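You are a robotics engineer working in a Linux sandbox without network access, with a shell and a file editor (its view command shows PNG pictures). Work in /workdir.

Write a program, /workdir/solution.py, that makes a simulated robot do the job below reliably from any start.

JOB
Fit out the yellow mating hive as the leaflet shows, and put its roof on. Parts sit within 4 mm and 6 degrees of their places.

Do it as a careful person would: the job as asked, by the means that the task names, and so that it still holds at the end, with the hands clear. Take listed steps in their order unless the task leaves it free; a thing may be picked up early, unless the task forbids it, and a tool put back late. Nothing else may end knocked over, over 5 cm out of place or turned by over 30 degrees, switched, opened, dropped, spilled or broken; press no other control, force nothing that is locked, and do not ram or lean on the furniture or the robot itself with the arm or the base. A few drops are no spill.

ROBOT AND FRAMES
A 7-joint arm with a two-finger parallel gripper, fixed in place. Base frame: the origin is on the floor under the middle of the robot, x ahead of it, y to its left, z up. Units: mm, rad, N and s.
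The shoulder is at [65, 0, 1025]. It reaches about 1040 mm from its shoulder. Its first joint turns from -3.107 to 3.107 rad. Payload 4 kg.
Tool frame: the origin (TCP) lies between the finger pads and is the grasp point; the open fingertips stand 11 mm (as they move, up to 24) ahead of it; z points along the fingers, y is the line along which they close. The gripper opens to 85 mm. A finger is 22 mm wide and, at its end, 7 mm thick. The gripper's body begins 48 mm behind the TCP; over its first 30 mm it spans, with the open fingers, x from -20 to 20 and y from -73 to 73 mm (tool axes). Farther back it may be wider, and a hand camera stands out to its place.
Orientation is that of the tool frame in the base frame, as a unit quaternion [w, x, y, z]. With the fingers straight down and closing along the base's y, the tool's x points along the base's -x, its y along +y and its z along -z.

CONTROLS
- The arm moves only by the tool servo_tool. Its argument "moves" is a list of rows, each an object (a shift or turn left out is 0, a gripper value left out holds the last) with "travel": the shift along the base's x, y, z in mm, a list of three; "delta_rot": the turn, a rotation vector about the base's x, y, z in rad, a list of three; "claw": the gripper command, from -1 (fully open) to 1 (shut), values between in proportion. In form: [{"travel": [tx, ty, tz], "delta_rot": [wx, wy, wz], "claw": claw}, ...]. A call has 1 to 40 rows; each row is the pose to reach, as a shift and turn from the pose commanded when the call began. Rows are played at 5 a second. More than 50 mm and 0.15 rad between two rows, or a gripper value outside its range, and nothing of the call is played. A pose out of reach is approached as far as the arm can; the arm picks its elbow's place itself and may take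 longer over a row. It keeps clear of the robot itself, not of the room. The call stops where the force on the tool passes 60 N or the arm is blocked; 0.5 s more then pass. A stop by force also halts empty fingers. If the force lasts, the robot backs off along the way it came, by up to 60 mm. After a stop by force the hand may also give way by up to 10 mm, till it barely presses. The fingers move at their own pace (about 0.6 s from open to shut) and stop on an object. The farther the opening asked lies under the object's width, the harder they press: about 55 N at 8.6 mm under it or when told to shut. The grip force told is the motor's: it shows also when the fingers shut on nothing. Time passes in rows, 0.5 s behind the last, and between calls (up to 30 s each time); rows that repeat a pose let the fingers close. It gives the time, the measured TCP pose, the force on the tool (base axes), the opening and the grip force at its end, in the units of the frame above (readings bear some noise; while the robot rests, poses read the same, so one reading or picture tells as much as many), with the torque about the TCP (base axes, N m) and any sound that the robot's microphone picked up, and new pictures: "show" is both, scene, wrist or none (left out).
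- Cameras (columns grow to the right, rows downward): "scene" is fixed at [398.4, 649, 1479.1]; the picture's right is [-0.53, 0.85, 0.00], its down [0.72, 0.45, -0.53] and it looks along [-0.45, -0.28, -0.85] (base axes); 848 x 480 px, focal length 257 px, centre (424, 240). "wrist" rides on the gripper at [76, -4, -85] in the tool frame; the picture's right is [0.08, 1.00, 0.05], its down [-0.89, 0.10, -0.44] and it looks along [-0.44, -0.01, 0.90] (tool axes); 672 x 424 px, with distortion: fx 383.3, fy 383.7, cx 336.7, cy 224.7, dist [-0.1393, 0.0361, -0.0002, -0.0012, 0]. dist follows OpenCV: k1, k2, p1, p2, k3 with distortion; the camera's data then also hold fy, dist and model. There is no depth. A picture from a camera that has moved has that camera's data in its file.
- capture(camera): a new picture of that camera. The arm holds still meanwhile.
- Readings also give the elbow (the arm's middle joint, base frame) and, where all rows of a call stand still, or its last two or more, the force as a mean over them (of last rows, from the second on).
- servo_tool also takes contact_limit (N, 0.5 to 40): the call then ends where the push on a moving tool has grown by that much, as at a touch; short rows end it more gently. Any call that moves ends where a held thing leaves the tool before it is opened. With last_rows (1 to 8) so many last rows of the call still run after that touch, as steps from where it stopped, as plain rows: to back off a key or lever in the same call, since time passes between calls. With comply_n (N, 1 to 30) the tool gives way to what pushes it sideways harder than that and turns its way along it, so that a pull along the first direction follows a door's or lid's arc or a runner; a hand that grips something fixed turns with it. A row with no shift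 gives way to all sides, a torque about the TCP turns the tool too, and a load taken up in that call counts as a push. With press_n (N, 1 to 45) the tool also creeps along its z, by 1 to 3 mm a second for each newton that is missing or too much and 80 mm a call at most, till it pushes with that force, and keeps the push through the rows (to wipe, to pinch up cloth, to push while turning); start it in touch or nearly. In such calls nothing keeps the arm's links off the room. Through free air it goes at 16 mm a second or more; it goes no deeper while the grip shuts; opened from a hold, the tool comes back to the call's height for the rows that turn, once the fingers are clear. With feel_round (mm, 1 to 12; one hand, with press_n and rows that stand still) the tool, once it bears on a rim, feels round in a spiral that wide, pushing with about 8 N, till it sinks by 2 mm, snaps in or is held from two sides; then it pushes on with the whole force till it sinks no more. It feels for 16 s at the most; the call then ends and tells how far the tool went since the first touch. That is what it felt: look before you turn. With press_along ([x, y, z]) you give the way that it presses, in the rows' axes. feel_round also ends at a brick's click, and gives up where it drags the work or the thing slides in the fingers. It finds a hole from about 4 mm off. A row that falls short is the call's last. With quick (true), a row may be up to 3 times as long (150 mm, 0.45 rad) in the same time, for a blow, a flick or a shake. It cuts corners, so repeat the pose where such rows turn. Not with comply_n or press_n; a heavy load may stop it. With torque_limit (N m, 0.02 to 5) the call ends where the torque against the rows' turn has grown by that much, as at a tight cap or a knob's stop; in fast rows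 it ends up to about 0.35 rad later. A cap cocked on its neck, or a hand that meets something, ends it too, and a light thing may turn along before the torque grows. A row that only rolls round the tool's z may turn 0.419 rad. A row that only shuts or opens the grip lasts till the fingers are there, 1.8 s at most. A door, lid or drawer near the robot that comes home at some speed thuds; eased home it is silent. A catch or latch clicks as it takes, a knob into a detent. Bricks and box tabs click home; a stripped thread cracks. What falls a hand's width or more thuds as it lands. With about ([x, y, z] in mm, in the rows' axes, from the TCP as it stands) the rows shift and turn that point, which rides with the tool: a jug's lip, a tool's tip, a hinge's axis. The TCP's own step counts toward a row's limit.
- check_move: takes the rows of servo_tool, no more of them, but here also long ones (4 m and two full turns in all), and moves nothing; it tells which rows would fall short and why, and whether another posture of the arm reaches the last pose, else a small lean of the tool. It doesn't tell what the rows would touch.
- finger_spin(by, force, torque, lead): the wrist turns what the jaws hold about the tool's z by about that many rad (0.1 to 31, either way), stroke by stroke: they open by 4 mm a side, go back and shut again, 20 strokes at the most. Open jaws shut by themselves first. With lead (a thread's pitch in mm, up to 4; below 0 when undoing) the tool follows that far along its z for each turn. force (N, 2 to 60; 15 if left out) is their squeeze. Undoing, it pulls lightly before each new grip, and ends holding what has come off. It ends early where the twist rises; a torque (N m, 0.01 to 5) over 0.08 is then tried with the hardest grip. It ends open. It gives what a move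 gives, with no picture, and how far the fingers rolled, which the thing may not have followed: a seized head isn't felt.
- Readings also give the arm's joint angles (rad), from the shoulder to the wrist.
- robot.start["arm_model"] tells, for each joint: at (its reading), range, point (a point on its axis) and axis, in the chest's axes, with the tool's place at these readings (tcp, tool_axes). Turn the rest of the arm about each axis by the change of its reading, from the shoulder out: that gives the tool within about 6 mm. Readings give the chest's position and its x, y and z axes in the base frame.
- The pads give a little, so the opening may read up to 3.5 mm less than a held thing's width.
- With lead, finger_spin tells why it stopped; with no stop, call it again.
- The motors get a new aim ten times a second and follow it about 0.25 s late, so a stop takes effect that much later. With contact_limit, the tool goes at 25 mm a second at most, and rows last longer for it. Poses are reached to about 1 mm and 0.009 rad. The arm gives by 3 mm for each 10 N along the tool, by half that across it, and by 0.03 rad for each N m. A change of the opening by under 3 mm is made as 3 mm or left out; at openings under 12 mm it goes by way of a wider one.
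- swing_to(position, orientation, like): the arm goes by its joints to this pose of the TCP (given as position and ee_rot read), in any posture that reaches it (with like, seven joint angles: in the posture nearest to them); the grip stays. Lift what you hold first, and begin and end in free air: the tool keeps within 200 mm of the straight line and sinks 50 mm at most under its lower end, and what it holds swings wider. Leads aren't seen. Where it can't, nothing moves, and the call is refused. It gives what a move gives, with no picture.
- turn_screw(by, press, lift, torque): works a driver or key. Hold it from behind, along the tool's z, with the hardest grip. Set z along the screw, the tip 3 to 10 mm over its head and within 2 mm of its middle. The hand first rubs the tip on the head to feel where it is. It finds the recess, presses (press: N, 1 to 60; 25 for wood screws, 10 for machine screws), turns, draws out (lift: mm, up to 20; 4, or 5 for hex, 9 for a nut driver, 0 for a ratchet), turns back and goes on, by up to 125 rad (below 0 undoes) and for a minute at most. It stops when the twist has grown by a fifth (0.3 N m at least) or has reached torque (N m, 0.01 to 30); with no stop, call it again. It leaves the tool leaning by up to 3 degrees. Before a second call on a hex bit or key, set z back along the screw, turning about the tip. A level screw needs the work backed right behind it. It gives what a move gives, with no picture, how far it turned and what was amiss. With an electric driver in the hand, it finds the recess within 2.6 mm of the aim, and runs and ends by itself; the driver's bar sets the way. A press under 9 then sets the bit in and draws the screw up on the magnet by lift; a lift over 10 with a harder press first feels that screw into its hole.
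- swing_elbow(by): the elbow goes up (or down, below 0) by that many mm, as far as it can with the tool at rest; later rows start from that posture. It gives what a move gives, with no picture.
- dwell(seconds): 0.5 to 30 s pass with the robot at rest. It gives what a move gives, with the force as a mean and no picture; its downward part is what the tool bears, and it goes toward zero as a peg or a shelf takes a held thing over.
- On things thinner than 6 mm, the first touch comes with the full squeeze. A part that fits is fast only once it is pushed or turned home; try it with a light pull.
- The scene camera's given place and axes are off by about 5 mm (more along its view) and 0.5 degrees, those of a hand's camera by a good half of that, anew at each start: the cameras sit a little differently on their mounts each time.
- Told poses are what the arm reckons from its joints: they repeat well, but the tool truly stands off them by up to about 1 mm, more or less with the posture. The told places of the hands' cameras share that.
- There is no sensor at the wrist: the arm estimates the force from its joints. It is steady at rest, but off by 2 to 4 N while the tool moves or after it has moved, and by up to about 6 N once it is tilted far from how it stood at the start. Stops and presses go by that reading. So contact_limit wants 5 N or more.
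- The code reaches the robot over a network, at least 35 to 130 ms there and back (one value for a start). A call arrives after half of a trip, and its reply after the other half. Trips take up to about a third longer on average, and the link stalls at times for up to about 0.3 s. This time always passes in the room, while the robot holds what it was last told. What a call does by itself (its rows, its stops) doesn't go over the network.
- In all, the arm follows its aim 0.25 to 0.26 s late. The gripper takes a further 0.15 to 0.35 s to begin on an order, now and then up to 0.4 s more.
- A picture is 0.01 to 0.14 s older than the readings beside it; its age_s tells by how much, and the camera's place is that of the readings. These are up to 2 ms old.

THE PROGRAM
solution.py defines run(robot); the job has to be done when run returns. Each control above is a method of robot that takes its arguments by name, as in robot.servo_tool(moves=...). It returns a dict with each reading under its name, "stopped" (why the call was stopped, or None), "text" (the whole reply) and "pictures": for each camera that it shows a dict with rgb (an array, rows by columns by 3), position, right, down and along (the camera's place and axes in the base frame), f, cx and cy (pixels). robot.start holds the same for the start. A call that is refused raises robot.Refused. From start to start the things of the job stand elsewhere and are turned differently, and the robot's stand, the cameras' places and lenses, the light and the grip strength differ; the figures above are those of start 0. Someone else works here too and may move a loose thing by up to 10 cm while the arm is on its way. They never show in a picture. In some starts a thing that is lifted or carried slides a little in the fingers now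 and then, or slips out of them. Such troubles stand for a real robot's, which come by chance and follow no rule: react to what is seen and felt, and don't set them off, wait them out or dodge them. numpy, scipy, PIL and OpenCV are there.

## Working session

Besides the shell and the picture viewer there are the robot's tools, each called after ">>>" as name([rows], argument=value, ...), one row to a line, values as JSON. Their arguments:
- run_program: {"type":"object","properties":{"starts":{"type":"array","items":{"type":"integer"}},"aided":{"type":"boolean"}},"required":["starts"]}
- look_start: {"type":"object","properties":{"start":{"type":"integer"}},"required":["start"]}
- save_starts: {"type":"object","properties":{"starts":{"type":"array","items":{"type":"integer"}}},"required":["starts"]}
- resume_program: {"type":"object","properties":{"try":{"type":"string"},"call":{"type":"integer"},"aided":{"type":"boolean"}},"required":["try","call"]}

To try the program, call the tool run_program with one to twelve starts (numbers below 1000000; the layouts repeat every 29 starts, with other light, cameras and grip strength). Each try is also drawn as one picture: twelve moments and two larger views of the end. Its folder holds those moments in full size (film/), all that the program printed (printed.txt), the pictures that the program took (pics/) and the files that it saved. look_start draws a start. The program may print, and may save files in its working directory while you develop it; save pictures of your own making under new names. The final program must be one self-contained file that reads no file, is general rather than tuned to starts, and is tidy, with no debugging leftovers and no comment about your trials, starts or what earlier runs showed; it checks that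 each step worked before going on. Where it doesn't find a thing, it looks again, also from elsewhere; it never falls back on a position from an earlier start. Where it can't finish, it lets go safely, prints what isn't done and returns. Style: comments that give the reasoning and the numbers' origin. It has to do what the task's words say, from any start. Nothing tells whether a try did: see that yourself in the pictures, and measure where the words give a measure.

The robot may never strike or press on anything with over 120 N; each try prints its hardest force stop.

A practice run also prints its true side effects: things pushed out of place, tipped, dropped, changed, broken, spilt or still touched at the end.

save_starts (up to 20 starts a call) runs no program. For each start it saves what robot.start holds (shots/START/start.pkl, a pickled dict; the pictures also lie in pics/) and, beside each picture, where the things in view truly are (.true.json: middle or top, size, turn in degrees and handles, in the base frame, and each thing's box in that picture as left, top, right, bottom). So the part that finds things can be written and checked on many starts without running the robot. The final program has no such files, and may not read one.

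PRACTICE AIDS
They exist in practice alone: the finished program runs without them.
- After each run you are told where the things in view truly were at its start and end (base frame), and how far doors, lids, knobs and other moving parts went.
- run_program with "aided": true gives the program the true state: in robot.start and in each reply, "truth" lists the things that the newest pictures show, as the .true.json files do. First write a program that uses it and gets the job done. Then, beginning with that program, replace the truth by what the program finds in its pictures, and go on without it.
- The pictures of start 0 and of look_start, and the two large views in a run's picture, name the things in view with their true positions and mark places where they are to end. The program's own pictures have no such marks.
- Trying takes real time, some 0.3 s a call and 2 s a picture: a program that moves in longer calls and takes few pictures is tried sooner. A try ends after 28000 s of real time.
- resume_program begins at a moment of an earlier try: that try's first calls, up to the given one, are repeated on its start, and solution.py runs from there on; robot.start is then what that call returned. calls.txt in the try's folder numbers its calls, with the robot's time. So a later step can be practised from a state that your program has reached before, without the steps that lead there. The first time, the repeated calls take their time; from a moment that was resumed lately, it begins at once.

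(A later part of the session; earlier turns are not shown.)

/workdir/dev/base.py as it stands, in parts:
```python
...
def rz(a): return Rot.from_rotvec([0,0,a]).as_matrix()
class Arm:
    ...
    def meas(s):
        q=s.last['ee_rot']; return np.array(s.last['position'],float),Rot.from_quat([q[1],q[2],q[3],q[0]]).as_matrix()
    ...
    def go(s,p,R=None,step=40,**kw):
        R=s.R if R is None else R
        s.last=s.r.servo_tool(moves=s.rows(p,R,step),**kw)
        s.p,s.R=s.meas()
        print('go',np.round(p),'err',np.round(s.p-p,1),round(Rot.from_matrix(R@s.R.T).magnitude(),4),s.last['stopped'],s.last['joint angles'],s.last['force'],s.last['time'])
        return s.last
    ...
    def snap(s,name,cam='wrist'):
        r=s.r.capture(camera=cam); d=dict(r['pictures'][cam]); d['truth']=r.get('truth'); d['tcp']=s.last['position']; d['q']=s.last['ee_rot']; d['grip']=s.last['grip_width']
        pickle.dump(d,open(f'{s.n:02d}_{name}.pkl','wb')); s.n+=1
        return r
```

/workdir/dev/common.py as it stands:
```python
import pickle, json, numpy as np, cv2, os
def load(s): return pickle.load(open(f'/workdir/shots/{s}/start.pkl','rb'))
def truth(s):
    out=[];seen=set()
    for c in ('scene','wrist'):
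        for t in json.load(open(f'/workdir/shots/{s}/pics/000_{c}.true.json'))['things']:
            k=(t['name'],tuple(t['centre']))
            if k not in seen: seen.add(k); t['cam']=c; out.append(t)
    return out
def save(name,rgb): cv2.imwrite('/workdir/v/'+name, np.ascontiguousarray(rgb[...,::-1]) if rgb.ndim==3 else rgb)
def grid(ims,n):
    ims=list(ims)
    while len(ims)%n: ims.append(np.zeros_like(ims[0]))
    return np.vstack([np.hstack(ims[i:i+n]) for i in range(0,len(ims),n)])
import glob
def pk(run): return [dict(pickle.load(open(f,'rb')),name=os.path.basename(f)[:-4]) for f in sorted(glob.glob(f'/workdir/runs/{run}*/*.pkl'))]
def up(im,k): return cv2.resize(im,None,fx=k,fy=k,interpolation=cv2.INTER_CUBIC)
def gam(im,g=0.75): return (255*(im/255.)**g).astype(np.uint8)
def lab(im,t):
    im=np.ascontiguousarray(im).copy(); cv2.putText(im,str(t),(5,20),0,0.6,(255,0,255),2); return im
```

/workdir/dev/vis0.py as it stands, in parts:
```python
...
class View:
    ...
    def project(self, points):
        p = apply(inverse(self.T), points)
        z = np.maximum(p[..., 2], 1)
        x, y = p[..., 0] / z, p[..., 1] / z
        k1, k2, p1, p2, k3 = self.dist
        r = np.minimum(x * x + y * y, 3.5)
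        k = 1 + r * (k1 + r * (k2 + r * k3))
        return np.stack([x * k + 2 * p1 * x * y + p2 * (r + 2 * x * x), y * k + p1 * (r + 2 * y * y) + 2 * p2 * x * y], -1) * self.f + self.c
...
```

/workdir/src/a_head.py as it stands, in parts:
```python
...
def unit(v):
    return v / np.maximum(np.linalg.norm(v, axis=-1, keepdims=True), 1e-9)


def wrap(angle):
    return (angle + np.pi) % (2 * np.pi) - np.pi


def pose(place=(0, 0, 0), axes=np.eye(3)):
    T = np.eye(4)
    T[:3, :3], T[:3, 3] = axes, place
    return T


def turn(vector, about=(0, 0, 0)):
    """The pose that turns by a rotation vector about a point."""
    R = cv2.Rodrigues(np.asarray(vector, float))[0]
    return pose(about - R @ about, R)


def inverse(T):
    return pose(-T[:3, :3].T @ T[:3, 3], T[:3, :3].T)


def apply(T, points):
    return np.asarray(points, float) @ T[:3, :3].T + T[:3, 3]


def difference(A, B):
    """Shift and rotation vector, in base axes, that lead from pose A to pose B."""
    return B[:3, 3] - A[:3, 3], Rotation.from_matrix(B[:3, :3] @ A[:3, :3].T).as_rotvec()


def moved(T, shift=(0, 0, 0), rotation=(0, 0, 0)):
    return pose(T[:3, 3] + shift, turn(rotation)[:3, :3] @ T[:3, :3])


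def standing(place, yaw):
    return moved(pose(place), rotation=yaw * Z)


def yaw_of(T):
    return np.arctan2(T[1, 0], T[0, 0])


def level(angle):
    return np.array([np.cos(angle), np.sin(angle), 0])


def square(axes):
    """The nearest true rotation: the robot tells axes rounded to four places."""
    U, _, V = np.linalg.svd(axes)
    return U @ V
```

View /workdir/v/a.png

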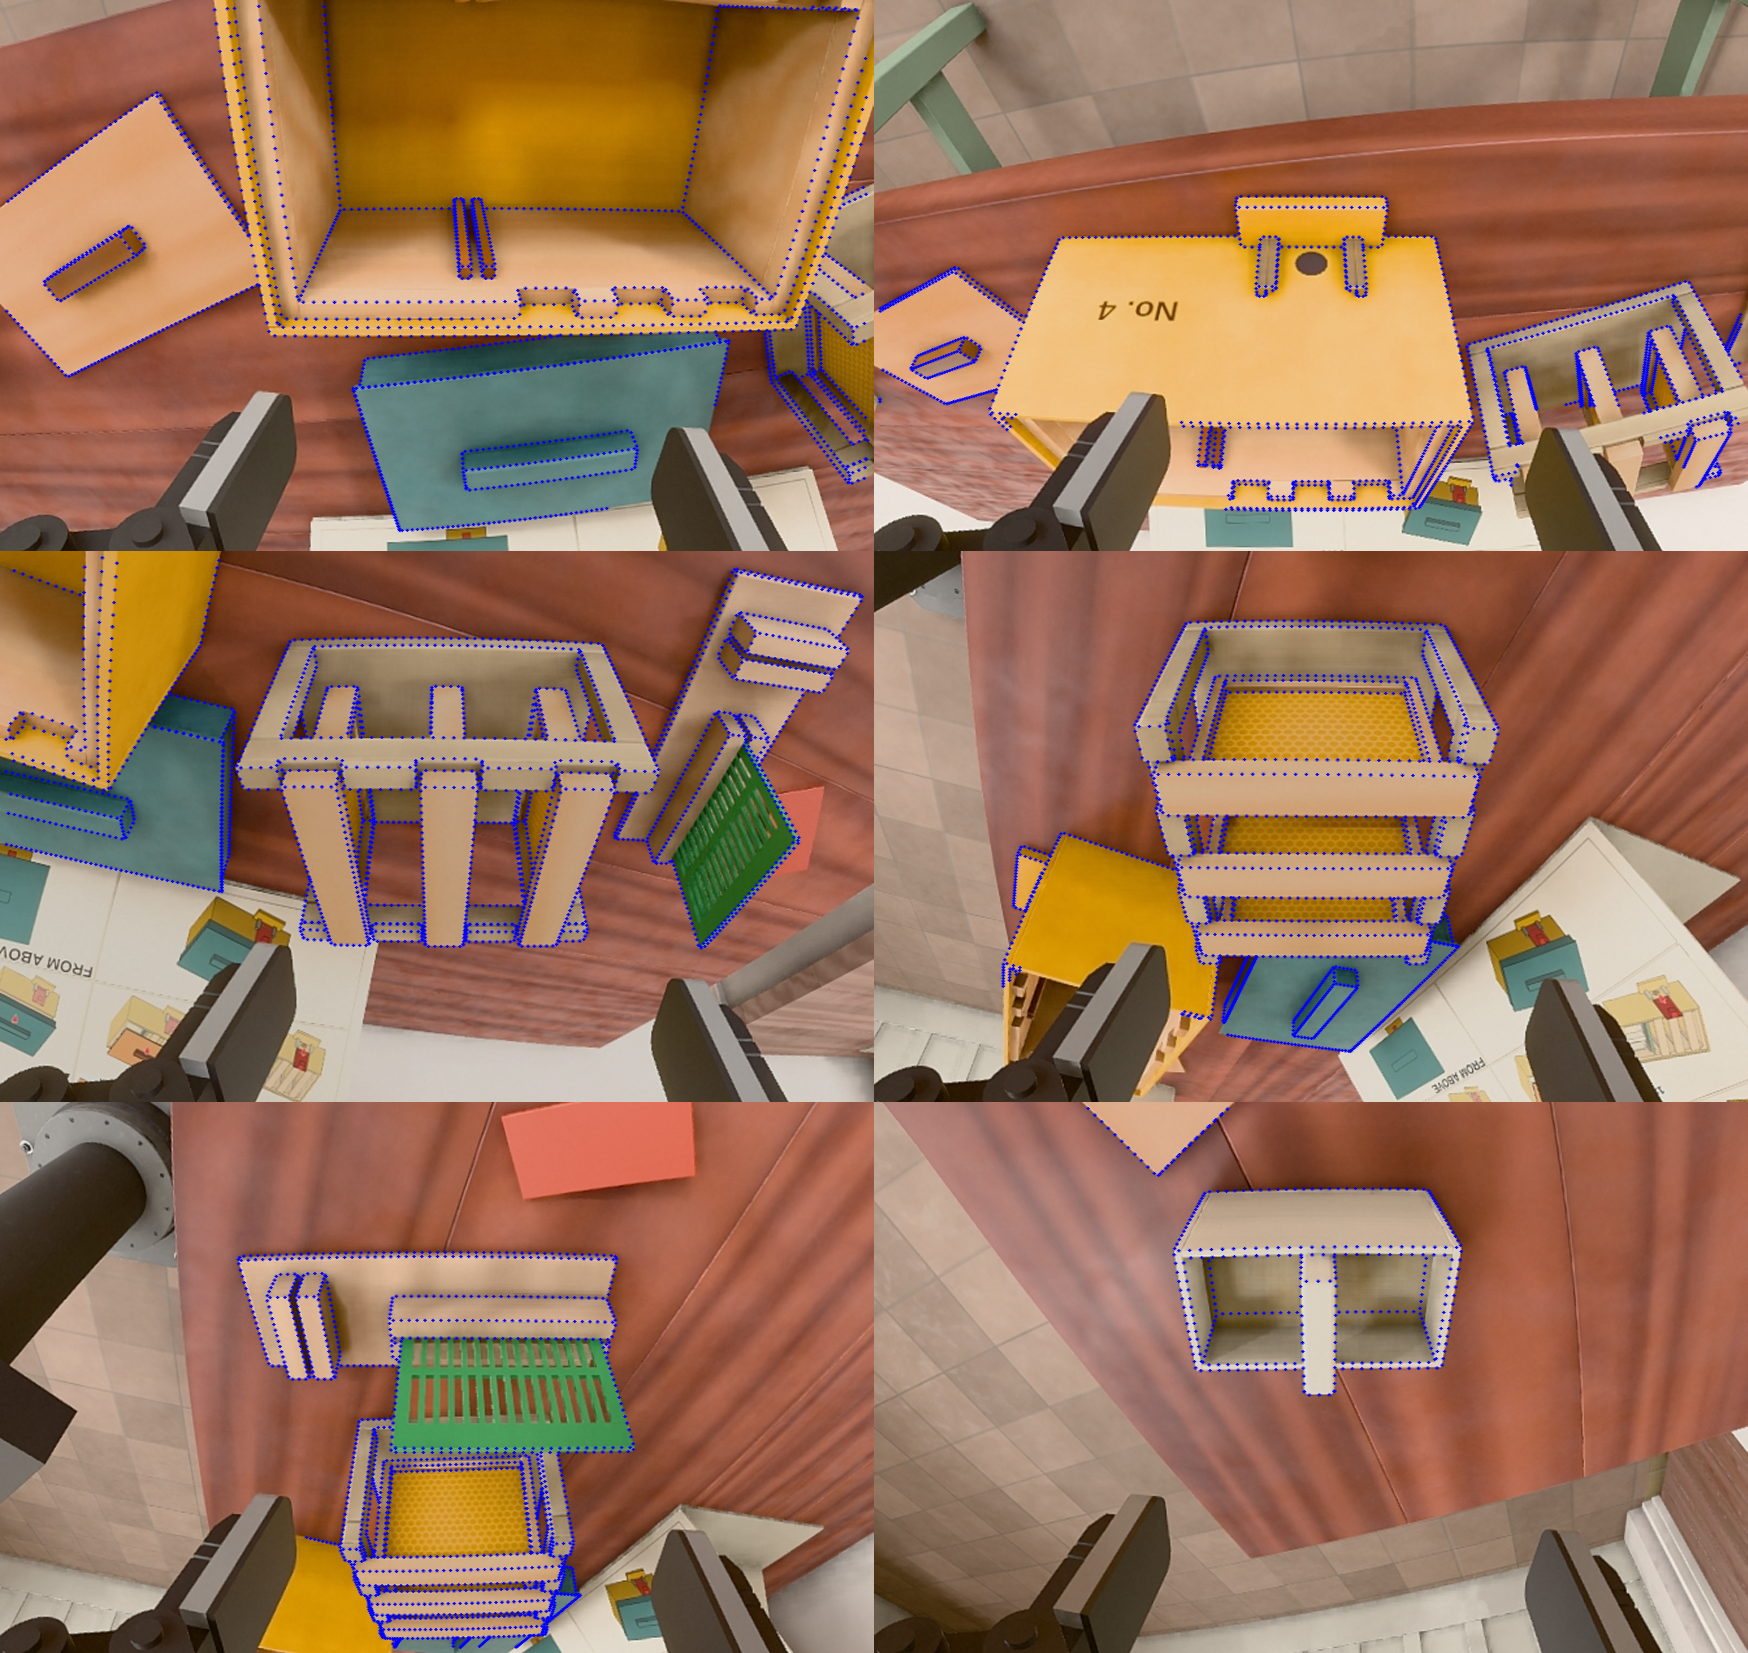

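```bash
cd /workdir/dev; cat > hand.py <<'E'
from common import *
from vis0 import *
def wire(im,v,T,b,k,o,col):
    C=np.array(list(itertools.product(*b[:3])),float); px=((v.project(apply(T,C))-o)*k).astype(int)
    for i,j in itertools.combinations(range(8),2):
        if bin(i^j).count('1')==1: cv2.line(im,tuple(px[i].tolist()),tuple(px[j].tolist()),col,1,cv2.LINE_AA)
ims=[]
for s in (2,12,16,28,10,18):
    d=load(s); v=View(d['pictures']['scene']); w=View(d['pictures']['wrist']); q=d['ee_rot']; T=pose(d['position'],Rotation.from_quat(q[1:]+q[:1]).as_matrix())
    c=v.project(apply(T,[0,0,-85])).astype(int); o=c-130
    im=np.pad(v.rgb,((200,200),(200,200),(0,0)))[o[1]+200:o[1]+460,o[0]+200:o[0]+460]; im=up(gam(im,.55),2)
    for b in [((-20,20),(-73,73),(-78,-25)),((-11,11),(42,50),(-26,11)),((-11,11),(-42,-50),(-26,11)),((-40,40),(-45,45),(-150,-78))]: wire(im,v,T,b,2,o,(0,255,0))
    wire(im,v,T,((-45,45),(40,72),(-175,-140)),2,o,(255,255,0))
    cam=((-21,21),(-21,21),(-25,0))
    wire(im,v,w.T,cam,2,o,(255,0,0)); wire(im,v,T@turn(np.pi*Z)@inverse(T)@w.T,cam,2,o,(0,0,255))
    ims.append(lab(im,s))
save('a.png',grid(ims,3))
E
python3 hand.py; python3 -c "
import cv2; im=cv2.imread('/workdir/runs/006_start18/film.png'); print(im.shape)"; ls ../runs/006_start18/film
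```

```text
(1000, 1280, 3)
00_0s.png
01_0s.png
02_5s.png
03_5s.png
04_5s.png
05_11s.png
06_11s.png
07_17s.png
08_17s.png
09_17s.png
10_19s.png
11_19s.png
```

View /workdir/v/a.png

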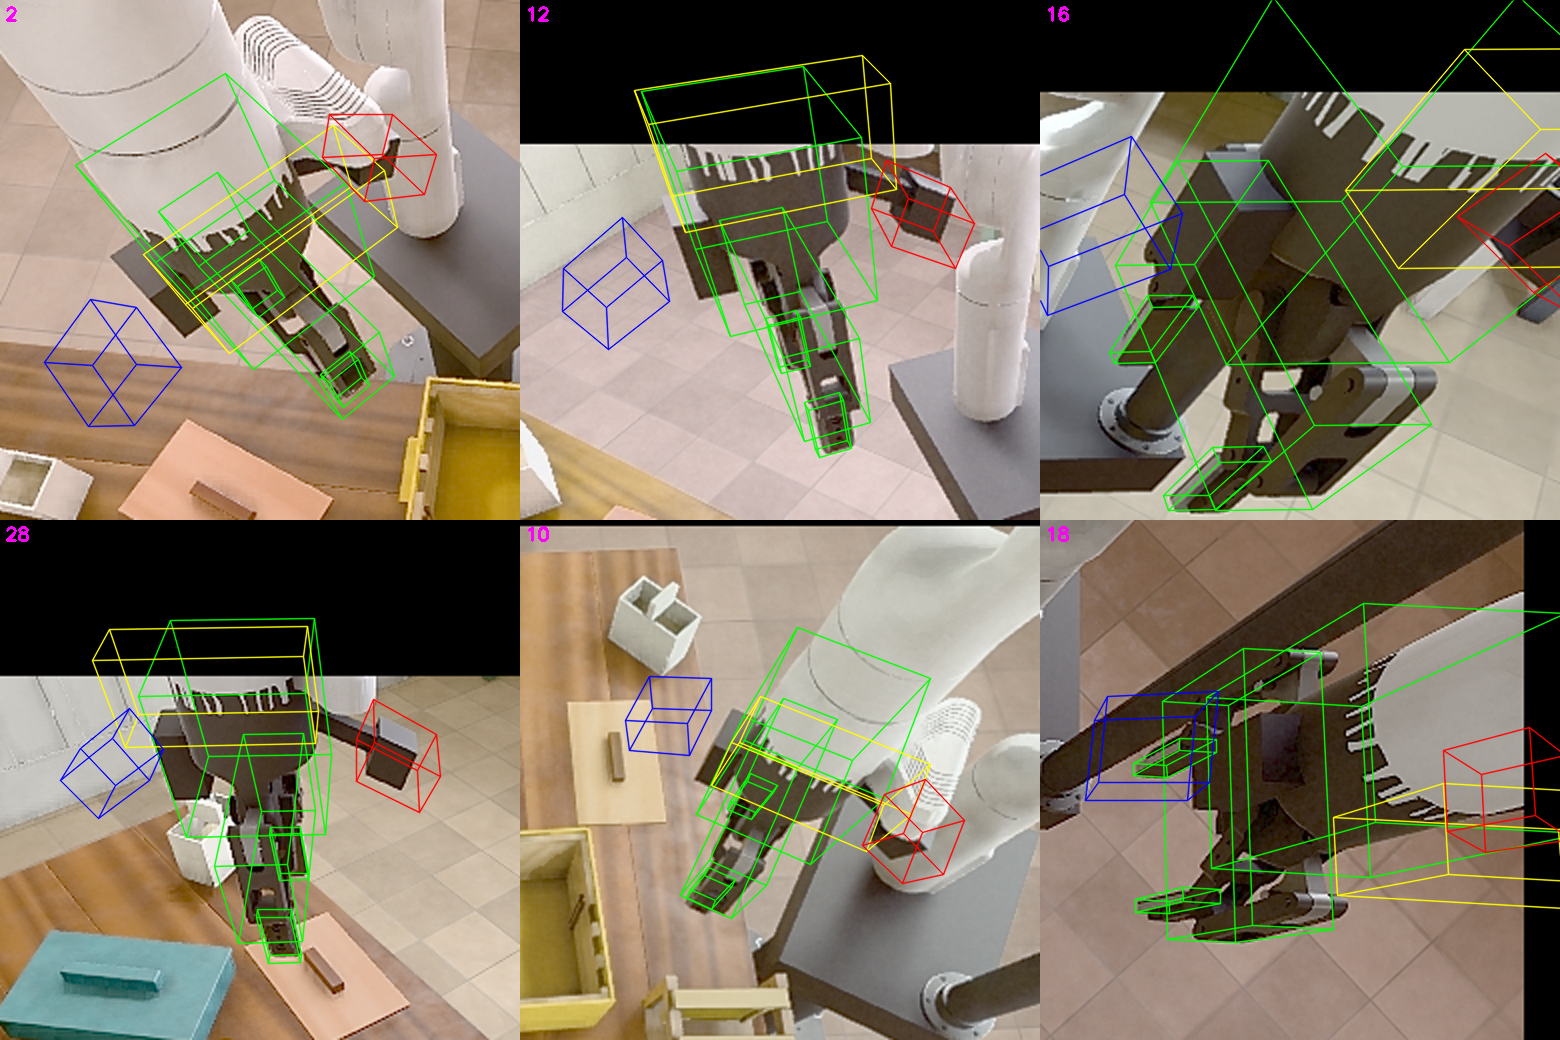

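View /workdir/runs/006_start18/film.png

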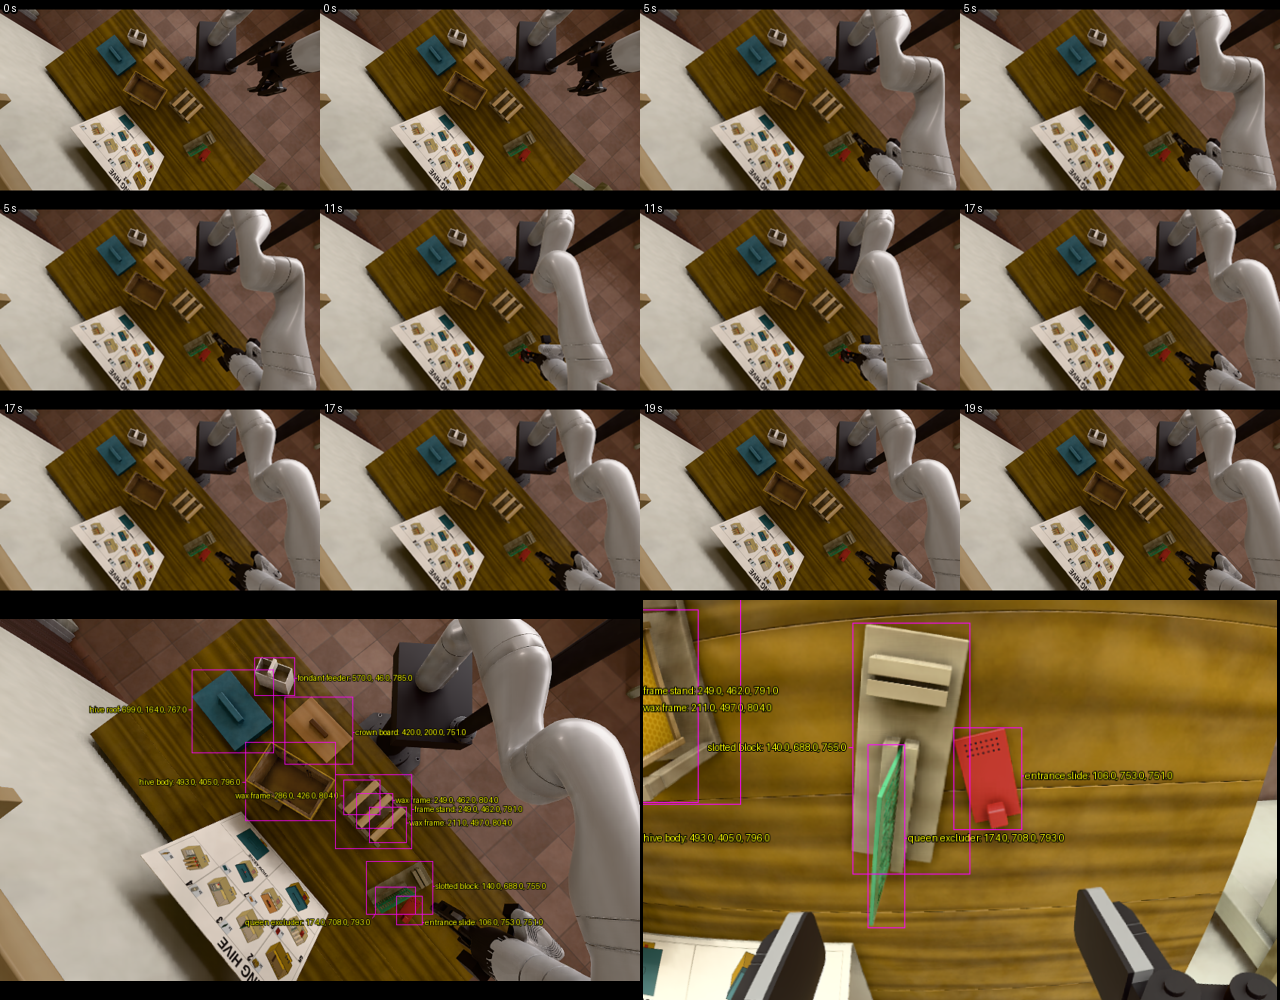

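```bash
cd /workdir; cat dev/base.py > solution.py; cat >> solution.py <<'E'
def run(robot):
    import builtins
    log=open('log.txt','w')
    global print
    def print(*x): builtins.print(*x,file=log,flush=True)
    a=Arm(robot)
    R0=np.diag([1.,-1,-1])
    R=rz(1.8)@R0
    a.go([450,280,1000],R); R=rz(0.2)@R0
    a.go([600,-130,900],R); a.go([600,-130,800],R)
    def sv(tag,rows,**kw):
        p0,Rp=a.meas(); t0=a.last['time']
        a.last=robot.servo_tool(moves=rows,**kw); a.p,a.R=a.meas()
        print(tag,np.round(a.p-p0,1),np.round(1e3*Rot.from_matrix(a.R@Rp.T).as_rotvec()),a.p,a.last['force'],a.last['grip_width'],a.last['gripper_force'],a.last['stopped'],round(a.last['time']-t0,1),[l for l in a.last['text'].split('\n') if l.split(':')[0] not in robot.start and 'joints allow' not in l])
    sv('still',[{}]); sv('still',[{}]*3)
    for k in range(6): sv('x.3',[dict(travel=[.3,0,0])])
    for k in range(6): sv('x-.3',[dict(travel=[-.3,0,0])])
    for k in range(4): sv('y.3',[dict(travel=[0,.3,0])])
    for k in range(4): sv('y-.3',[dict(travel=[0,-.3,0])]*3)
    for k in range(3): sv('rz.004',[dict(delta_rot=[0,0,.004])])
    for k in range(3): sv('ry.004',[dict(delta_rot=[0,.004,0])])
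    for k in range(3): sv('z-5',[dict(travel=[0,0,-5])],contact_limit=6)
    for c in (-.5,0,.5,.8,1):
        sv('claw%g'%c,[dict(claw=c)]); a.snap('claw')
    sv('touch',[dict(travel=[0,0,-40])],contact_limit=6); sv('still',[{}]*2)
    for k in range(3): sv('up1',[dict(travel=[0,0,1])])
    sv('up5',[dict(travel=[0,0,5])])
    sv('touch',[dict(travel=[0,0,-k]) for k in range(1,20)],contact_limit=6); sv('still',[{}]*2)
    for k in range(3): sv('dn1',[dict(travel=[0,0,-1])])
    sv('up10',[dict(travel=[0,0,10])])
    sv('press',[{}]*10,press_n=4)
    sv('press',[dict(travel=[.2*k,0,0]) for k in range(1,11)],press_n=4)
    sv('up10',[dict(travel=[0,0,30])])
E
```

```text
(no output)
```

>>> run_program(starts=[22])

```text
start 22: the program ran to its end; ended at 60 s after 59 calls; force stops 0; side effects: none; picture: runs/007_start22/film.png
truly, at the start (base frame, mm): hive body middle [461.0, 326.0, 795.0], turned 4.0 degrees; wax frame middle [160.0, 403.0, 802.0], turned 133.0 degrees; wax frame middle [196.0, 365.0, 802.0], turned 133.0 degrees; wax frame middle [232.0, 327.0, 802.0], turned 133.0 degrees; queen excluder middle [230.0, 579.0, 791.0], turned -76.0 degrees; entrance slide middle [307.0, 472.0, 743.0], turned 135.0 degrees; fondant feeder middle [715.0, -197.0, 783.0], turned -36.0 degrees; crown board middle [491.0, -45.0, 749.0], turned -50.0 degrees; hive roof middle [659.0, 50.0, 765.0], turned -51.0 degrees; frame stand middle [196.0, 365.0, 789.0], turned -47.0 degrees; slotted block middle [191.0, 571.0, 753.0], turned -76.0 degrees
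truly, at the end (base frame, mm): hive body middle [461.0, 326.0, 795.0], turned 4.0 degrees; wax frame middle [160.0, 403.0, 802.0], turned 133.0 degrees; wax frame middle [196.0, 365.0, 802.0], turned 133.0 degrees; wax frame middle [232.0, 327.0, 802.0], turned 133.0 degrees; queen excluder middle [230.0, 579.0, 791.0], turned -76.0 degrees; entrance slide middle [307.0, 472.0, 743.0], turned 135.0 degrees; fondant feeder middle [715.0, -197.0, 783.0], turned -36.0 degrees; crown board middle [491.0, -45.0, 749.0], turned -50.0 degrees; hive roof middle [659.0, 50.0, 765.0], turned -51.0 degrees
```

```bash
cd /workdir; cat runs/007*/log.txt
```

```text
go [ 450  280 1000] err [-0.7  0.5  0.1] 0.0033 None [0.819, 0.445, 0.305, 1.449, -0.138, 1.267, 1.297] [-1.3, -0.1, 1.7] 3.5
go [ 600 -130  900] err [0.1 0.1 0.4] 0.0028 None [0.124, 0.773, 0.693, 1.328, -0.497, 1.215, 0.799] [0.3, 3.3, 2.1] 6.7
go [ 600 -130  800] err [ 0.7 -0.9  0.3] 0.0031 None [0.103, 0.901, 0.632, 1.433, -0.583, 0.998, 0.869] [0.6, 0.9, 1.5] 8.6
still [ 0.   0.1 -0.1] [2. 0. 0.] [ 600.7 -130.8  800.2] [0.5, 0.9, 1.4] 85.2 0.1 None 0.8 ['mean force: [0.53, 0.94, 1.51]']
still [0. 0. 0.] [0. 0. 0.] [ 600.7 -130.8  800.2] [0.5, 0.9, 1.5] 85.2 0.1 None 1.2 ['mean force: [0.52, 0.95, 1.51]']
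x.3 [0. 0. 0.] [0. 0. 0.] [ 600.7 -130.8  800.2] [0.5, 0.9, 1.5] 85.2 0.0 None 0.8 []
x.3 [0. 0. 0.] [0. 0. 0.] [ 600.7 -130.8  800.2] [0.5, 0.9, 1.5] 85.2 0.0 None 0.8 []
x.3 [ 1.5  0.3 -0.2] [-2. -0.  2.] [ 602.2 -130.5  800. ] [1.7, 1.5, 1.2] 85.2 0.0 None 0.7 []
x.3 [-0.1  0.   0. ] [ 2.  0. -2.] [ 602.1 -130.5  800. ] [1.7, 1.3, 1.2] 85.2 0.1 None 0.8 []
x.3 [0.  0.  0.1] [0. 0. 0.] [ 602.1 -130.5  800.1] [1.7, 1.5, 1.2] 85.2 0.1 None 0.8 []
x.3 [ 0.   0.  -0.1] [0. 0. 0.] [ 602.1 -130.5  800. ] [1.7, 1.4, 1.3] 85.2 0.1 None 0.8 []
x-.3 [0. 0. 0.] [0. 0. 0.] [ 602.1 -130.5  800. ] [1.8, 1.4, 1.2] 85.2 0.1 None 0.7 []
x-.3 [0. 0. 0.] [0. 0. 0.] [ 602.1 -130.5  800. ] [1.7, 1.4, 1.2] 85.2 0.1 None 0.8 []
x-.3 [0.  0.  0.1] [0. 0. 0.] [ 602.1 -130.5  800.1] [1.6, 1.4, 1.2] 85.2 0.1 None 0.8 []
x-.3 [0. 0. 0.] [0. 0. 0.] [ 602.1 -130.5  800.1] [1.7, 1.4, 1.2] 85.2 0.0 None 0.8 []
x-.3 [-1.1 -0.1  0.3] [0. 0. 0.] [ 601.  -130.6  800.4] [2.2, 1.5, 0.8] 85.2 0.0 None 0.7 []
x-.3 [ 0.1  0.1 -0.5] [0. 0. 0.] [ 601.1 -130.5  799.9] [2.0, 1.6, 0.6] 85.2 0.0 None 0.8 []
y.3 [0.  0.  0.1] [0. 0. 0.] [ 601.1 -130.5  800. ] [2.1, 1.4, 0.6] 85.2 0.1 None 0.9 []
y.3 [0. 0. 0.] [0. 0. 0.] [ 601.1 -130.5  800. ] [2.1, 1.5, 0.7] 85.2 0.0 None 0.8 []
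y.3 [-0.6  1.7  0. ] [0. 0. 0.] [ 600.5 -128.8  800. ] [2.1, 1.3, 0.8] 85.2 0.1 None 0.8 []
y.3 [ 0.  -0.1 -0.1] [0. 0. 0.] [ 600.5 -128.9  799.9] [2.0, 1.4, 0.8] 85.2 0.1 None 0.8 []
y-.3 [0.  0.1 0. ] [0. 0. 0.] [ 600.5 -128.8  799.9] [2.0, 1.4, 0.8] 85.2 0.0 None 1.2 ['mean force: [2.02, 1.32, 0.77]']
y-.3 [0. 0. 0.] [0. 0. 0.] [ 600.5 -128.8  799.9] [2.0, 1.3, 0.8] 85.2 0.1 None 1.1 ['mean force: [1.98, 1.31, 0.78]']
y-.3 [ 0.6 -1.8 -0.2] [0. 0. 0.] [ 601.1 -130.6  799.7] [1.8, 1.8, 1.5] 85.2 0.0 None 1.2 ['mean force: [1.8, 1.81, 1.53]']
y-.3 [0.  0.  0.1] [0. 0. 0.] [ 601.1 -130.6  799.8] [1.7, 1.8, 1.5] 85.2 0.0 None 1.2 ['mean force: [1.77, 1.79, 1.52]']
rz.004 [0. 0. 0.] [0. 0. 0.] [ 601.1 -130.6  799.8] [1.9, 1.8, 1.5] 85.2 0.0 None 0.8 []
rz.004 [-0.1 -0.1 -0.1] [ 0.  0. 10.] [ 601.  -130.7  799.7] [2.0, 2.0, 1.1] 85.2 0.0 None 0.8 []
rz.004 [0.1 0.1 0.2] [ 0.  0. -2.] [ 601.1 -130.6  799.9] [2.1, 2.0, 1.1] 85.2 0.0 None 0.7 []
ry.004 [ 0.   0.  -0.1] [0. 0. 0.] [ 601.1 -130.6  799.8] [2.1, 2.1, 1.2] 85.2 0.1 None 0.8 []
ry.004 [0.1 0.  0. ] [3. 8. 0.] [ 601.2 -130.6  799.8] [1.6, 2.1, 1.2] 85.2 0.1 None 0.8 []
ry.004 [-0.1 -0.1 -0.1] [0. 0. 0.] [ 601.1 -130.7  799.7] [1.4, 2.3, 1.4] 85.2 0.0 None 0.8 []
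z-5 [-0.5  0.1 -5. ] [0. 0. 0.] [ 600.6 -130.6  794.7] [0.9, 2.3, 1.7] 85.2 0.0 None 0.8 []
z-5 [ 0.2 -0.3 -5.3] [-0.  2.  0.] [ 600.8 -130.9  789.4] [0.8, 2.0, 1.0] 85.2 0.1 None 0.7 []
z-5 [ 0.4  0.5 -4.7] [ 0. -2. -0.] [ 601.2 -130.4  784.7] [0.4, 2.3, 0.1] 85.2 0.1 None 0.8 []
claw-0.5 [-0.4 -0.1  0.1] [-9.  5.  0.] [ 600.8 -130.5  784.8] [0.3, 2.3, 1.0] 64.0 0.0 None 1.3 ['mean force: [0.38, 2.28, 0.9]']
claw0 [0.  0.1 0. ] [0. 0. 0.] [ 600.8 -130.4  784.8] [0.3, 2.3, 1.0] 42.0 0.0 None 1.2 ['mean force: [0.28, 2.28, 1.01]']
claw0.5 [0. 0. 0.] [0. 0. 0.] [ 600.8 -130.4  784.8] [0.2, 2.3, 1.0] 21.2 0.1 None 1.3 ['mean force: [0.26, 2.29, 1.01]']
claw0.8 [ 0.  -0.1  0. ] [0. 0. 0.] [ 600.8 -130.5  784.8] [0.3, 2.3, 0.9] 8.5 0.1 None 1.3 ['mean force: [0.26, 2.31, 1.0]']
claw1 [0. 0. 0.] [0. 0. 0.] [ 600.8 -130.5  784.8] [0.2, 2.4, 1.0] 0.0 34.2 None 1.3 ['mean force: [0.28, 2.29, 0.99]']
touch [  0.1  -0.2 -21. ] [0. 0. 0.] [ 600.9 -130.7  763.8] [-0.1, 1.1, 2.5] 0.0 33.9 stopped in row 1: the force on the tool changed by as much as was asked; the commanded pose now lies on the row's line, as far along as the tool got 1.9 ["stopped in row 1: the force on the tool changed by as much as was asked; the commanded pose now lies on the row's line, as far along as the tool got"]
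still [0.2 0.3 0. ] [0. 0. 0.] [ 601.1 -130.4  763.8] [0.1, 1.3, 2.2] 0.0 33.4 None 0.9 ['mean force: [0.07, 1.15, 2.26]']
up1 [-0.1  0.3  0.8] [0. 0. 0.] [ 601.  -130.1  764.6] [0.0, 1.1, 2.3] 0.0 34.2 None 0.8 []
up1 [ 0.  -0.2  1.4] [0. 0. 0.] [ 601.  -130.3  766. ] [-0.2, 1.2, 1.9] 0.0 33.4 None 0.8 []
up1 [0.3 0.  1. ] [0. 0. 0.] [ 601.3 -130.3  767. ] [0.3, 1.4, 1.5] 0.0 33.4 None 0.8 []
up5 [-0.8  0.2  4.8] [0. 0. 0.] [ 600.5 -130.1  771.8] [0.8, 1.3, 1.2] 0.0 33.6 None 0.7 []
touch [ 0.6 -0.2 -8.1] [0. 0. 0.] [ 601.1 -130.3  763.7] [-0.1, 1.3, 1.7] 0.0 33.8 stopped in row 12: the force on the tool changed by as much as was asked; the commanded pose now lies on the row's line, as far along as the tool got 3.0 ["stopped in row 12: the force on the tool changed by as much as was asked; the commanded pose now lies on the row's line, as far along as the tool got"]
still [0.1 0.  0. ] [0. 0. 0.] [ 601.2 -130.3  763.7] [-0.1, 1.3, 1.8] 0.0 33.9 None 1.0 ['mean force: [-0.09, 1.29, 1.82]']
dn1 [0. 0. 0.] [0. 0. 0.] [ 601.2 -130.3  763.7] [-0.7, 1.5, 3.6] 0.0 33.2 None 0.8 []
dn1 [0. 0. 0.] [ 0. -2.  0.] [ 601.2 -130.3  763.7] [-1.2, 1.7, 5.8] 0.0 33.6 None 0.8 []
dn1 [-0.1  0.   0. ] [0. 0. 0.] [ 601.1 -130.3  763.7] [-1.9, 1.8, 7.6] 0.0 33.9 None 0.8 []
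up10 [-0.4  0.   7. ] [-0.  2. -0.] [ 600.7 -130.3  770.7] [-1.4, 1.9, -0.1] 0.0 34.1 None 0.8 []
press [ 0.4  0.  -6.9] [ 2. -2. -0.] [ 601.1 -130.3  763.8] [-1.5, 1.6, 3.8] 0.0 33.3 None 2.6 ['mean force: [-1.12, 1.61, 2.4]']
press [ 0.7 -0.3  0.1] [-2.  2.  0.] [ 601.8 -130.6  763.9] [-2.4, 1.5, 4.3] 0.0 33.4 None 2.5 []
up10 [ 0.6  0.6 27. ] [0. 0. 2.] [ 602.4 -130.   790.9] [-1.4, 0.5, 0.8] 0.0 33.5 None 0.8 []
```

```bash
cd /workdir/src; cat > b_shapes.py <<'E'

# ----------------------------------------------------------------------------------- shapes

class Shape:
    """A union of boxes, each given as (x span, y span, z span[, material])."""

    def __init__(self, boxes):
        spans = np.sort(np.array([box[:3] for box in boxes], float), axis=2)
        self.lo, self.hi = spans[..., 0], spans[..., 1]
        self.material = np.array([box[3] if len(box) > 3 else 0 for box in boxes])
        self.corners = np.array([c for box in spans for c in itertools.product(*box)])
        self.middle = (self.lo.min(0) + self.hi.max(0)) / 2
        self.radius = np.linalg.norm(self.corners - self.middle, axis=1).max()

    def hides(self, eye, points):
        """Which of the points lie behind the shape, seen from the eye."""
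        rays = points - eye
        rays = np.where(abs(rays) < 1e-9, 1e-9, rays)[:, None]
        a, b = (self.lo - eye) / rays, (self.hi - eye) / rays
        enter, leave = np.minimum(a, b).max(2), np.maximum(a, b).min(2)
        return ((enter < leave) & (enter < 1) & (leave > 0)).any(1)


class Model(Shape):
    """A shape with points, some 5 mm apart, on those edges that can show in a picture."""

    def __init__(self, boxes):
        super().__init__(boxes)
        samples = {}
        for (lo, hi), a, i, j in itertools.product(zip(self.lo, self.hi), range(3), (0, 1), (0, 1)):
            along, u, v = np.roll(np.eye(3), -a, axis=0)
            start = lo + (hi - lo) * (i * u + j * v)
            u, v = u * (2 * i - 1), v * (2 * j - 1)
            quarters = np.array([-u - v, u - v, u + v, v - u])
            count = int((hi[a] - lo[a]) / 5) + 1
            for step in (np.arange(count) + 0.5) / count:
                point = start + step * (hi - lo) * along
                probes = (point + 0.05 * quarters)[:, None]
                inside = ((probes > self.lo) & (probes < self.hi)).all(2)
                filled = inside.any(1)
                flush = filled.sum() == 2 and np.ptp(self.material[inside.argmax(1)][filled]) == 0
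                if not (flush or filled.all()):
                    samples[tuple(point.round(1))] = (
                        point, along, u, v, unit(quarters[~filled].sum(0)), filled.sum() == 1)
        # u and v are the normals of the two faces that meet at the edge.
        self.points, self.along, self.u, self.v, self.out, self.convex = map(
            np.array, zip(*samples.values()))


def span(half, middle=0):
    return middle - half, middle + half


# The kit's measures were taken from close pictures, and are given for its largest size. All of
# it comes at one common size between 0.92 and 1, which the program measures. Each origin lies
# in the middle of the thing's underside. The hive's x points to the feeder's end, and its
# entrance is on the side of -y.
RIM, LEDGE, NOTCH, FLOOR = 116, 110, 100, 10          # heights in the hive
NOTCHES, GROOVE, ENTRANCE = (-80, -40, 0), 28, -40    # places along the hive
WALL, GUIDE_GAP, GUIDE_TOP = 69.6, 4.6, 45            # the outer wall and the slide's guides
SLOT_FLOOR, SLOT_TOP, SHORT_SLOT = 6, 28, -70         # the slotted block
SIDES = (-1, 1)


def hive_boxes():
    boxes = [(span(112), span(WALL), (0, FLOOR)),
             (span(40, ENTRANCE), (-WALL, -WALL - 30), (0, FLOOR))]
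    ends = [-100] + [x + s * 12 for x in NOTCHES for s in SIDES] + [100]
    lip = -WALL - GUIDE_GAP
    for s in SIDES:
        lining = (s * 57.5, s * 65.5)
        boxes += [((s * 108, s * 112), span(WALL), (FLOOR, RIM)),
                  (span(108), (s * 65.5, s * WALL), (FLOOR, RIM)),
                  ((s * 100, s * 108), span(65.5), (FLOOR, LEDGE), 1),
                  (span(100), lining, (FLOOR, NOTCH), 1),
                  (span(2.4, ENTRANCE + s * 25.8), (-WALL, lip), (FLOOR, GUIDE_TOP), 2),
                  (span(5.1, ENTRANCE + s * 23.1), (lip, lip - 3.3), (FLOOR, GUIDE_TOP), 2)]
        boxes += [(ends[i:i + 2], lining, (NOTCH, LEDGE), 1) for i in (0, 2, 4, 6)]
        boxes += [(span(2.5, GROOVE + k * 5), (s * 51.5, s * 57.5), (FLOOR, 92), 2) for k in SIDES]
    return boxes


def stand_boxes():
    boxes = [(span(85), span(69.5), (0, 8))]
    for s in SIDES:
        rail = (s * 57.5, s * 69.5)
        boxes += [(span(7, k * 78), rail, (8, 86)) for k in SIDES] + [(span(85), rail, (86, 99))]
        boxes += [(x, rail, (99, 104)) for x in ((-85, -68), (-42, -13), (13, 42), (68, 85))]
    return boxes


MODELS = {
    'hive': Model(hive_boxes()),
    'stand': Model(stand_boxes()),
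    'block': Model([(span(40), span(105), (0, SLOT_FLOOR))]
                   + [(span(6.2, s * 7.95), (-19.5, 104.5), (SLOT_FLOOR, SLOT_TOP)) for s in SIDES]
                   + [(span(30), span(6.2, SHORT_SLOT + s * 7.95), (SLOT_FLOOR, SLOT_TOP))
                      for s in SIDES]),
    'excluder': Model([(span(1.5), span(56), (0, 97))]),
    'feeder': Model([(span(29), span(55), (0, 27)), (span(26), span(6), (27, 91.7))]
                    + [(span(1.5, s * 27.5), span(55), (27, 70)) for s in SIDES]
                    + [(span(26), span(1.5, s * 53.5), (27, 70)) for s in SIDES]),
    'frame': Model([(span(11), span(64.5), (78, 88)), (span(8), span(53), (0, 5)),
                    (span(1), span(47), (5, 78), 1)]
                   + [(span(8), span(3, s * 50), (5, 78)) for s in SIDES]),
    'slide': Model([(span(22), span(1.5), (0, 84)), (span(8), (-17.5, -1.5), (64, 80))]),
    'crown board': Model([(span(106.5), span(64), (0, 4.8)), (span(39.7), span(8), (4.8, 18.8), 1)]),
    'roof': Model([(span(119), span(76.5), (0, 34)), (span(122), span(79.5), (34, 35)),
                   (span(60), span(11), (35, 52.5))]),
}

PAD, PAD_THICK, PAD_LONG, WIDEST = 11, 7, 38, 85      # a finger pad (half width), the opening


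def tip_ahead(opening):
    """How far the fingertips stand ahead of the TCP: they swing on 57 mm links, from the given
    11 mm when open to 24 mm when shut."""
    return min(24.0, np.sqrt(57 ** 2 - (opening / 2 - 5) ** 2) - 32)


def hand_shape(opening, lens, pads=True):
    """The hand in the tool's frame: given measures, and beyond them what the scene camera shows."""
    tip, half = tip_ahead(opening), opening / 2
    boxes = [(span(20), span(max(half + 31, 66)), (-92, tip - 62)),       # finger links
             (span(39), span(44), (-125, -78)), (span(46), span(46), (-350, -125)),
             ((-64, -39), span(18), (-130, -80)),                          # plug
             (span(48), (46, 84), (-200, -130)),                           # sensor housing
             ((39, lens[0] + 26), span(17, lens[1]), (-135, lens[2] - 12)),
             (span(20, lens[0]), span(17, lens[1]), (lens[2] - 12, lens[2] + 7))]   # camera
    for s in SIDES:
        boxes.append((span(20), (s * max(half - 15, 0), s * (half + 34)), (tip - 62, tip - PAD_LONG)))
        if pads:
            boxes += [(span(PAD), (s * half, s * (half + PAD_THICK)), (tip - 19, tip)),
                      (span(PAD), (s * half, s * (half + 11)), (tip - PAD_LONG, tip - 19))]
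    return Shape(boxes)

E
cat > e_arm.py <<'E'

# -------------------------------------------------------------------------------------- arm

class Trouble(Exception):
    """A step did not work; the message tells what was seen or felt."""


DOWNWARD = np.diag([1.0, -1, -1])     # fingers down, the camera on the side of +x


class Arm:
    """Moves the tool, and tells which poses are in reach with the elbow up."""

    def __init__(self, robot):
        self.robot = robot
        self.read(robot.start)
        self.aim = self.T
        model = robot.start['arm_model']
        chest = pose(robot.start['chest position'], np.array(robot.start['chest axes']).T)
        joints = apply(chest, model['point'])
        self.shoulder = np.append(joints[0][:2], joints[1][2])
        self.upper = np.linalg.norm(joints[3] - joints[1])
        self.lower = np.linalg.norm(joints[5] - joints[3])
        self.hand = np.linalg.norm(apply(chest, model['tcp']) - joints[5])
        self.limits = np.array(model['range'])[:, 1]
        self.stretch = self.upper + self.lower - 12    # leaves the elbow bent by 0.35 rad

    def read(self, reply):
        self.reply = reply
        self.T = pose(reply['position'], Rotation.from_quat(np.roll(reply['ee_rot'], -1)).as_matrix())
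        self.opening = reply['grip_width']
        self.force = np.array(reply['force'])

    def bearing(self, place):
        return np.arctan2(place[1] - self.shoulder[1], place[0] - self.shoulder[0])

    def wrist(self, T):
        return T[:3, 3] - self.hand * T[:3, 2] - self.shoulder

    def posture(self, T):
        """The elbow at its highest (from the shoulder), and the wrist's bend and roll with it."""
        wrist = self.wrist(T)
        far = min(np.linalg.norm(wrist), self.upper + self.lower - 0.1)
        ahead = unit(wrist)
        part = (far ** 2 + self.upper ** 2 - self.lower ** 2) / (2 * far)
        elbow = part * ahead + np.sqrt(max(self.upper ** 2 - part ** 2, 0)) * unit(Z - ahead[2] * ahead)
        forearm = unit(wrist - elbow) @ T[:3, :3]
        return elbow, np.arccos(forearm[2]), np.arctan2(forearm[1], forearm[0])

    def slack(self, T):
        """How far a pose is from the arm's nearest limit, in mm (0.01 rad count as 1 mm); below
        0 it is out of reach. A straight wrist counts as a limit, as the joints flip there."""
        wrist = self.wrist(T)
        _, bend, roll = self.posture(T)
        return min(self.stretch - np.linalg.norm(wrist), np.linalg.norm(wrist) - 290,
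                   np.linalg.norm(wrist[:2]) - 170, 100 * (self.limits[5] - 0.08 - bend),
                   100 * (bend - 0.3), 100 * (self.limits[6] - 0.3 - abs(roll)))

    def drawn_in(self, T):
        """The pose, drawn level toward the shoulder as far as the arm's reach asks for."""
        for _ in range(60):
            wrist = self.wrist(T)
            if np.linalg.norm(wrist) <= self.stretch and self.posture(T)[1] <= self.limits[5] - 0.08:
                break
            T = moved(T, -5 * unit(wrist * [1, 1, 0]))
        return T

    def arc(self, A, B):
        """Poses from A to B round the shoulder, turning the way that the last joint allows."""
        def polar(T):
            bearing = self.bearing(T[:3, 3])
            R = turn(-bearing * Z)[:3, :3] @ T[:3, :3]
            lean = unit(np.cross(-Z, R[:, 2])) * np.arccos(np.clip(-R[2, 2], -1, 1))
            roll = self.posture(T)[2]
            spin = roll + wrap(yaw_of(turn(-lean)[:3, :3] @ R) - roll)
            return np.array([bearing, np.linalg.norm(T[:2, 3] - self.shoulder[:2]), T[2, 3], spin, *lean])

        a, b = polar(A), polar(B)
        d = b - a
        far = np.linalg.norm([d[0] * max(a[1], b[1]), d[1], d[2]])
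        count = int(max(far / 42, (abs(d[0] + d[3]) + np.linalg.norm(d[4:])) / 0.12)) + 1
        return [standing(self.shoulder * [1, 1, 0], p[0]) @ pose((p[1], 0, p[2])) @ turn(p[4:])
                @ turn(p[3] * Z) @ pose(axes=DOWNWARD) for p in np.linspace(a, b, count + 1)[1:]]

    def play(self, poses, opening=None, **options):
        """One call of servo_tool. Tells whether it ran to its end."""
        rows = [dict(zip(('travel', 'delta_rot'), (v.tolist() for v in difference(self.aim, T))))
                for T in poses]
        if opening is not None:
            rows[0]['claw'] = float(np.clip(1 - 2 * opening / WIDEST, -1, 1))
        self.read(self.robot.servo_tool(moves=rows, **options))
        shift, rotation = difference(self.T, poses[-1])
        done = not self.reply['stopped'] and np.linalg.norm(shift) < 5 and np.linalg.norm(rotation) < 0.04
        self.aim = poses[-1] if done else self.T
        return done

    def follow(self, poses, opening=None, pace=45):
        """Goes through the poses in straight lines, by at most pace mm a row."""
        rows = []
        for A, B in zip([self.aim] + poses, poses):
            shift, rotation = difference(A, B)
            count = int(max(np.linalg.norm(shift) / pace, np.linalg.norm(rotation) / 0.14)) + 1
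            rows += [moved(A, shift * k / count, rotation * k / count) for k in range(1, count + 1)]
        for first in range(0, len(rows), 40):
            if not self.play(rows[first:first + 40], opening):
                raise Trouble(self.reply['stopped'] or 'the arm fell short of its aim')

    def raise_elbow(self):
        """The arm lets its elbow drift sideways, which costs the wrist some of its range."""
        sunk = self.shoulder[2] + self.posture(self.T)[0][2] - self.reply['elbow'][2]
        if sunk > 25:
            self.read(self.robot.swing_elbow(by=float(sunk)))
            self.aim = self.T

E
cd ..; cat src/a_head.py src/b_shapes.py src/e_arm.py > solution.py; cat >> solution.py <<'E'
import pickle
def run(robot):
    log=open('log.txt','w')
    a=Arm(robot); w=robot.start['pictures']['wrist']
    mount=inverse(a.T)@pose(w['position'],square(np.column_stack([w['right'],w['down'],w['along']])))
    n=[0]
    def snap(name,cam='wrist'):
        r=robot.capture(camera=cam); d=dict(r['pictures'][cam]); d['truth']=r.get('truth'); d['tcp']=a.reply['position']; d['q']=a.reply['ee_rot']; d['grip']=a.opening
        pickle.dump(d,open(f'{n[0]:02d}_{name}.pkl','wb')); n[0]+=1
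        return r['truth']
    def cam(eye,head,pitch):
        al=level(head)*np.sin(pitch)-Z*np.cos(pitch); dn=level(head)*np.cos(pitch)+Z*np.sin(pitch)
        return pose(eye,np.column_stack([np.cross(dn,al),dn,al]))@inverse(mount)
    def go(T):
        try: a.follow([a.drawn_in(P) for P in a.arc(a.aim,T)])
        except Trouble as e: print('trouble',e,a.reply['text'],file=log)
        el,b,r=a.posture(a.T)
        print(np.round(T[:3,3]),round(a.slack(T)),a.reply['joint angles'],round(b,2),round(r,2),round(el[2]+1025-a.reply['elbow'][2]),a.reply['time'],file=log,flush=True)
        t=a.reply['time']; a.raise_elbow()
        if a.reply['time']!=t: print('  elbow',a.reply['joint angles'],round(el[2]+1025-a.reply['elbow'][2]),np.round(difference(a.T,T)[0],1),a.reply['time'],file=log,flush=True)
    hive=None
    for b in np.radians([105,73,40,7,-25]):
        go(cam(a.shoulder+420*level(b)+250*Z,b,np.radians(18)))
        for t in snap('survey'):
            if t['name']=='hive body': hive=np.array(t['centre'])
    snap('scene','scene')
    b=a.bearing(hive)
    for spin,pitch in ((-1.7,.45),(0,.3),(1.7,.45)):
        T=cam((0,0,0),b+spin,pitch+.12); al=level(b+spin)*np.sin(pitch)-Z*np.cos(pitch)
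        T=moved(T,hive-300*al)
        for k in range(30):
            if a.slack(T)>0: break
            T=turn(0.03*np.cross(level(b),Z),hive)@T
        go(T); snap('hive')
E
```

```text
(no output)
```

>>> run_program(starts=[0], aided=true)

```text
start 0: the program ran to its end; ended at 25 s after 19 calls; force stops 0; side effects: none; picture: runs/008_start0/film.png
truly, at the start (base frame, mm): hive body middle [354.0, 497.0, 800.0], turned -60.0 degrees; wax frame middle [109.0, 611.0, 808.0], turned 155.0 degrees; wax frame middle [158.0, 589.0, 808.0], turned 155.0 degrees; wax frame middle [206.0, 567.0, 808.0], turned 155.0 degrees; queen excluder middle [137.0, 821.0, 796.0], turned -35.0 degrees; entrance slide middle [-52.0, 607.0, 747.0], turned 53.0 degrees; fondant feeder middle [688.0, 114.0, 788.0], turned -15.0 degrees; crown board middle [518.0, 184.0, 753.0], turned 140.0 degrees; hive roof middle [609.0, 362.0, 769.0], turned -38.0 degrees; frame stand middle [158.0, 589.0, 794.0], turned -25.0 degrees
truly, at the end (base frame, mm): hive body middle [354.0, 497.0, 800.0], turned -60.0 degrees; wax frame middle [109.0, 611.0, 808.0], turned 155.0 degrees; wax frame middle [158.0, 589.0, 808.0], turned 155.0 degrees; wax frame middle [206.0, 567.0, 808.0], turned 155.0 degrees; queen excluder middle [137.0, 821.0, 796.0], turned -35.0 degrees; entrance slide middle [-52.0, 607.0, 747.0], turned 53.0 degrees; fondant feeder middle [688.0, 114.0, 788.0], turned -15.0 degrees; crown board middle [518.0, 184.0, 753.0], turned 140.0 degrees; hive roof middle [609.0, 362.0, 769.0], turned -38.0 degrees; mating hive leaflet middle [598.0, 674.0, 867.0], turned -52.0 degrees; frame stand middle [158.0, 589.0, 794.0], turned -25.0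 degrees
```

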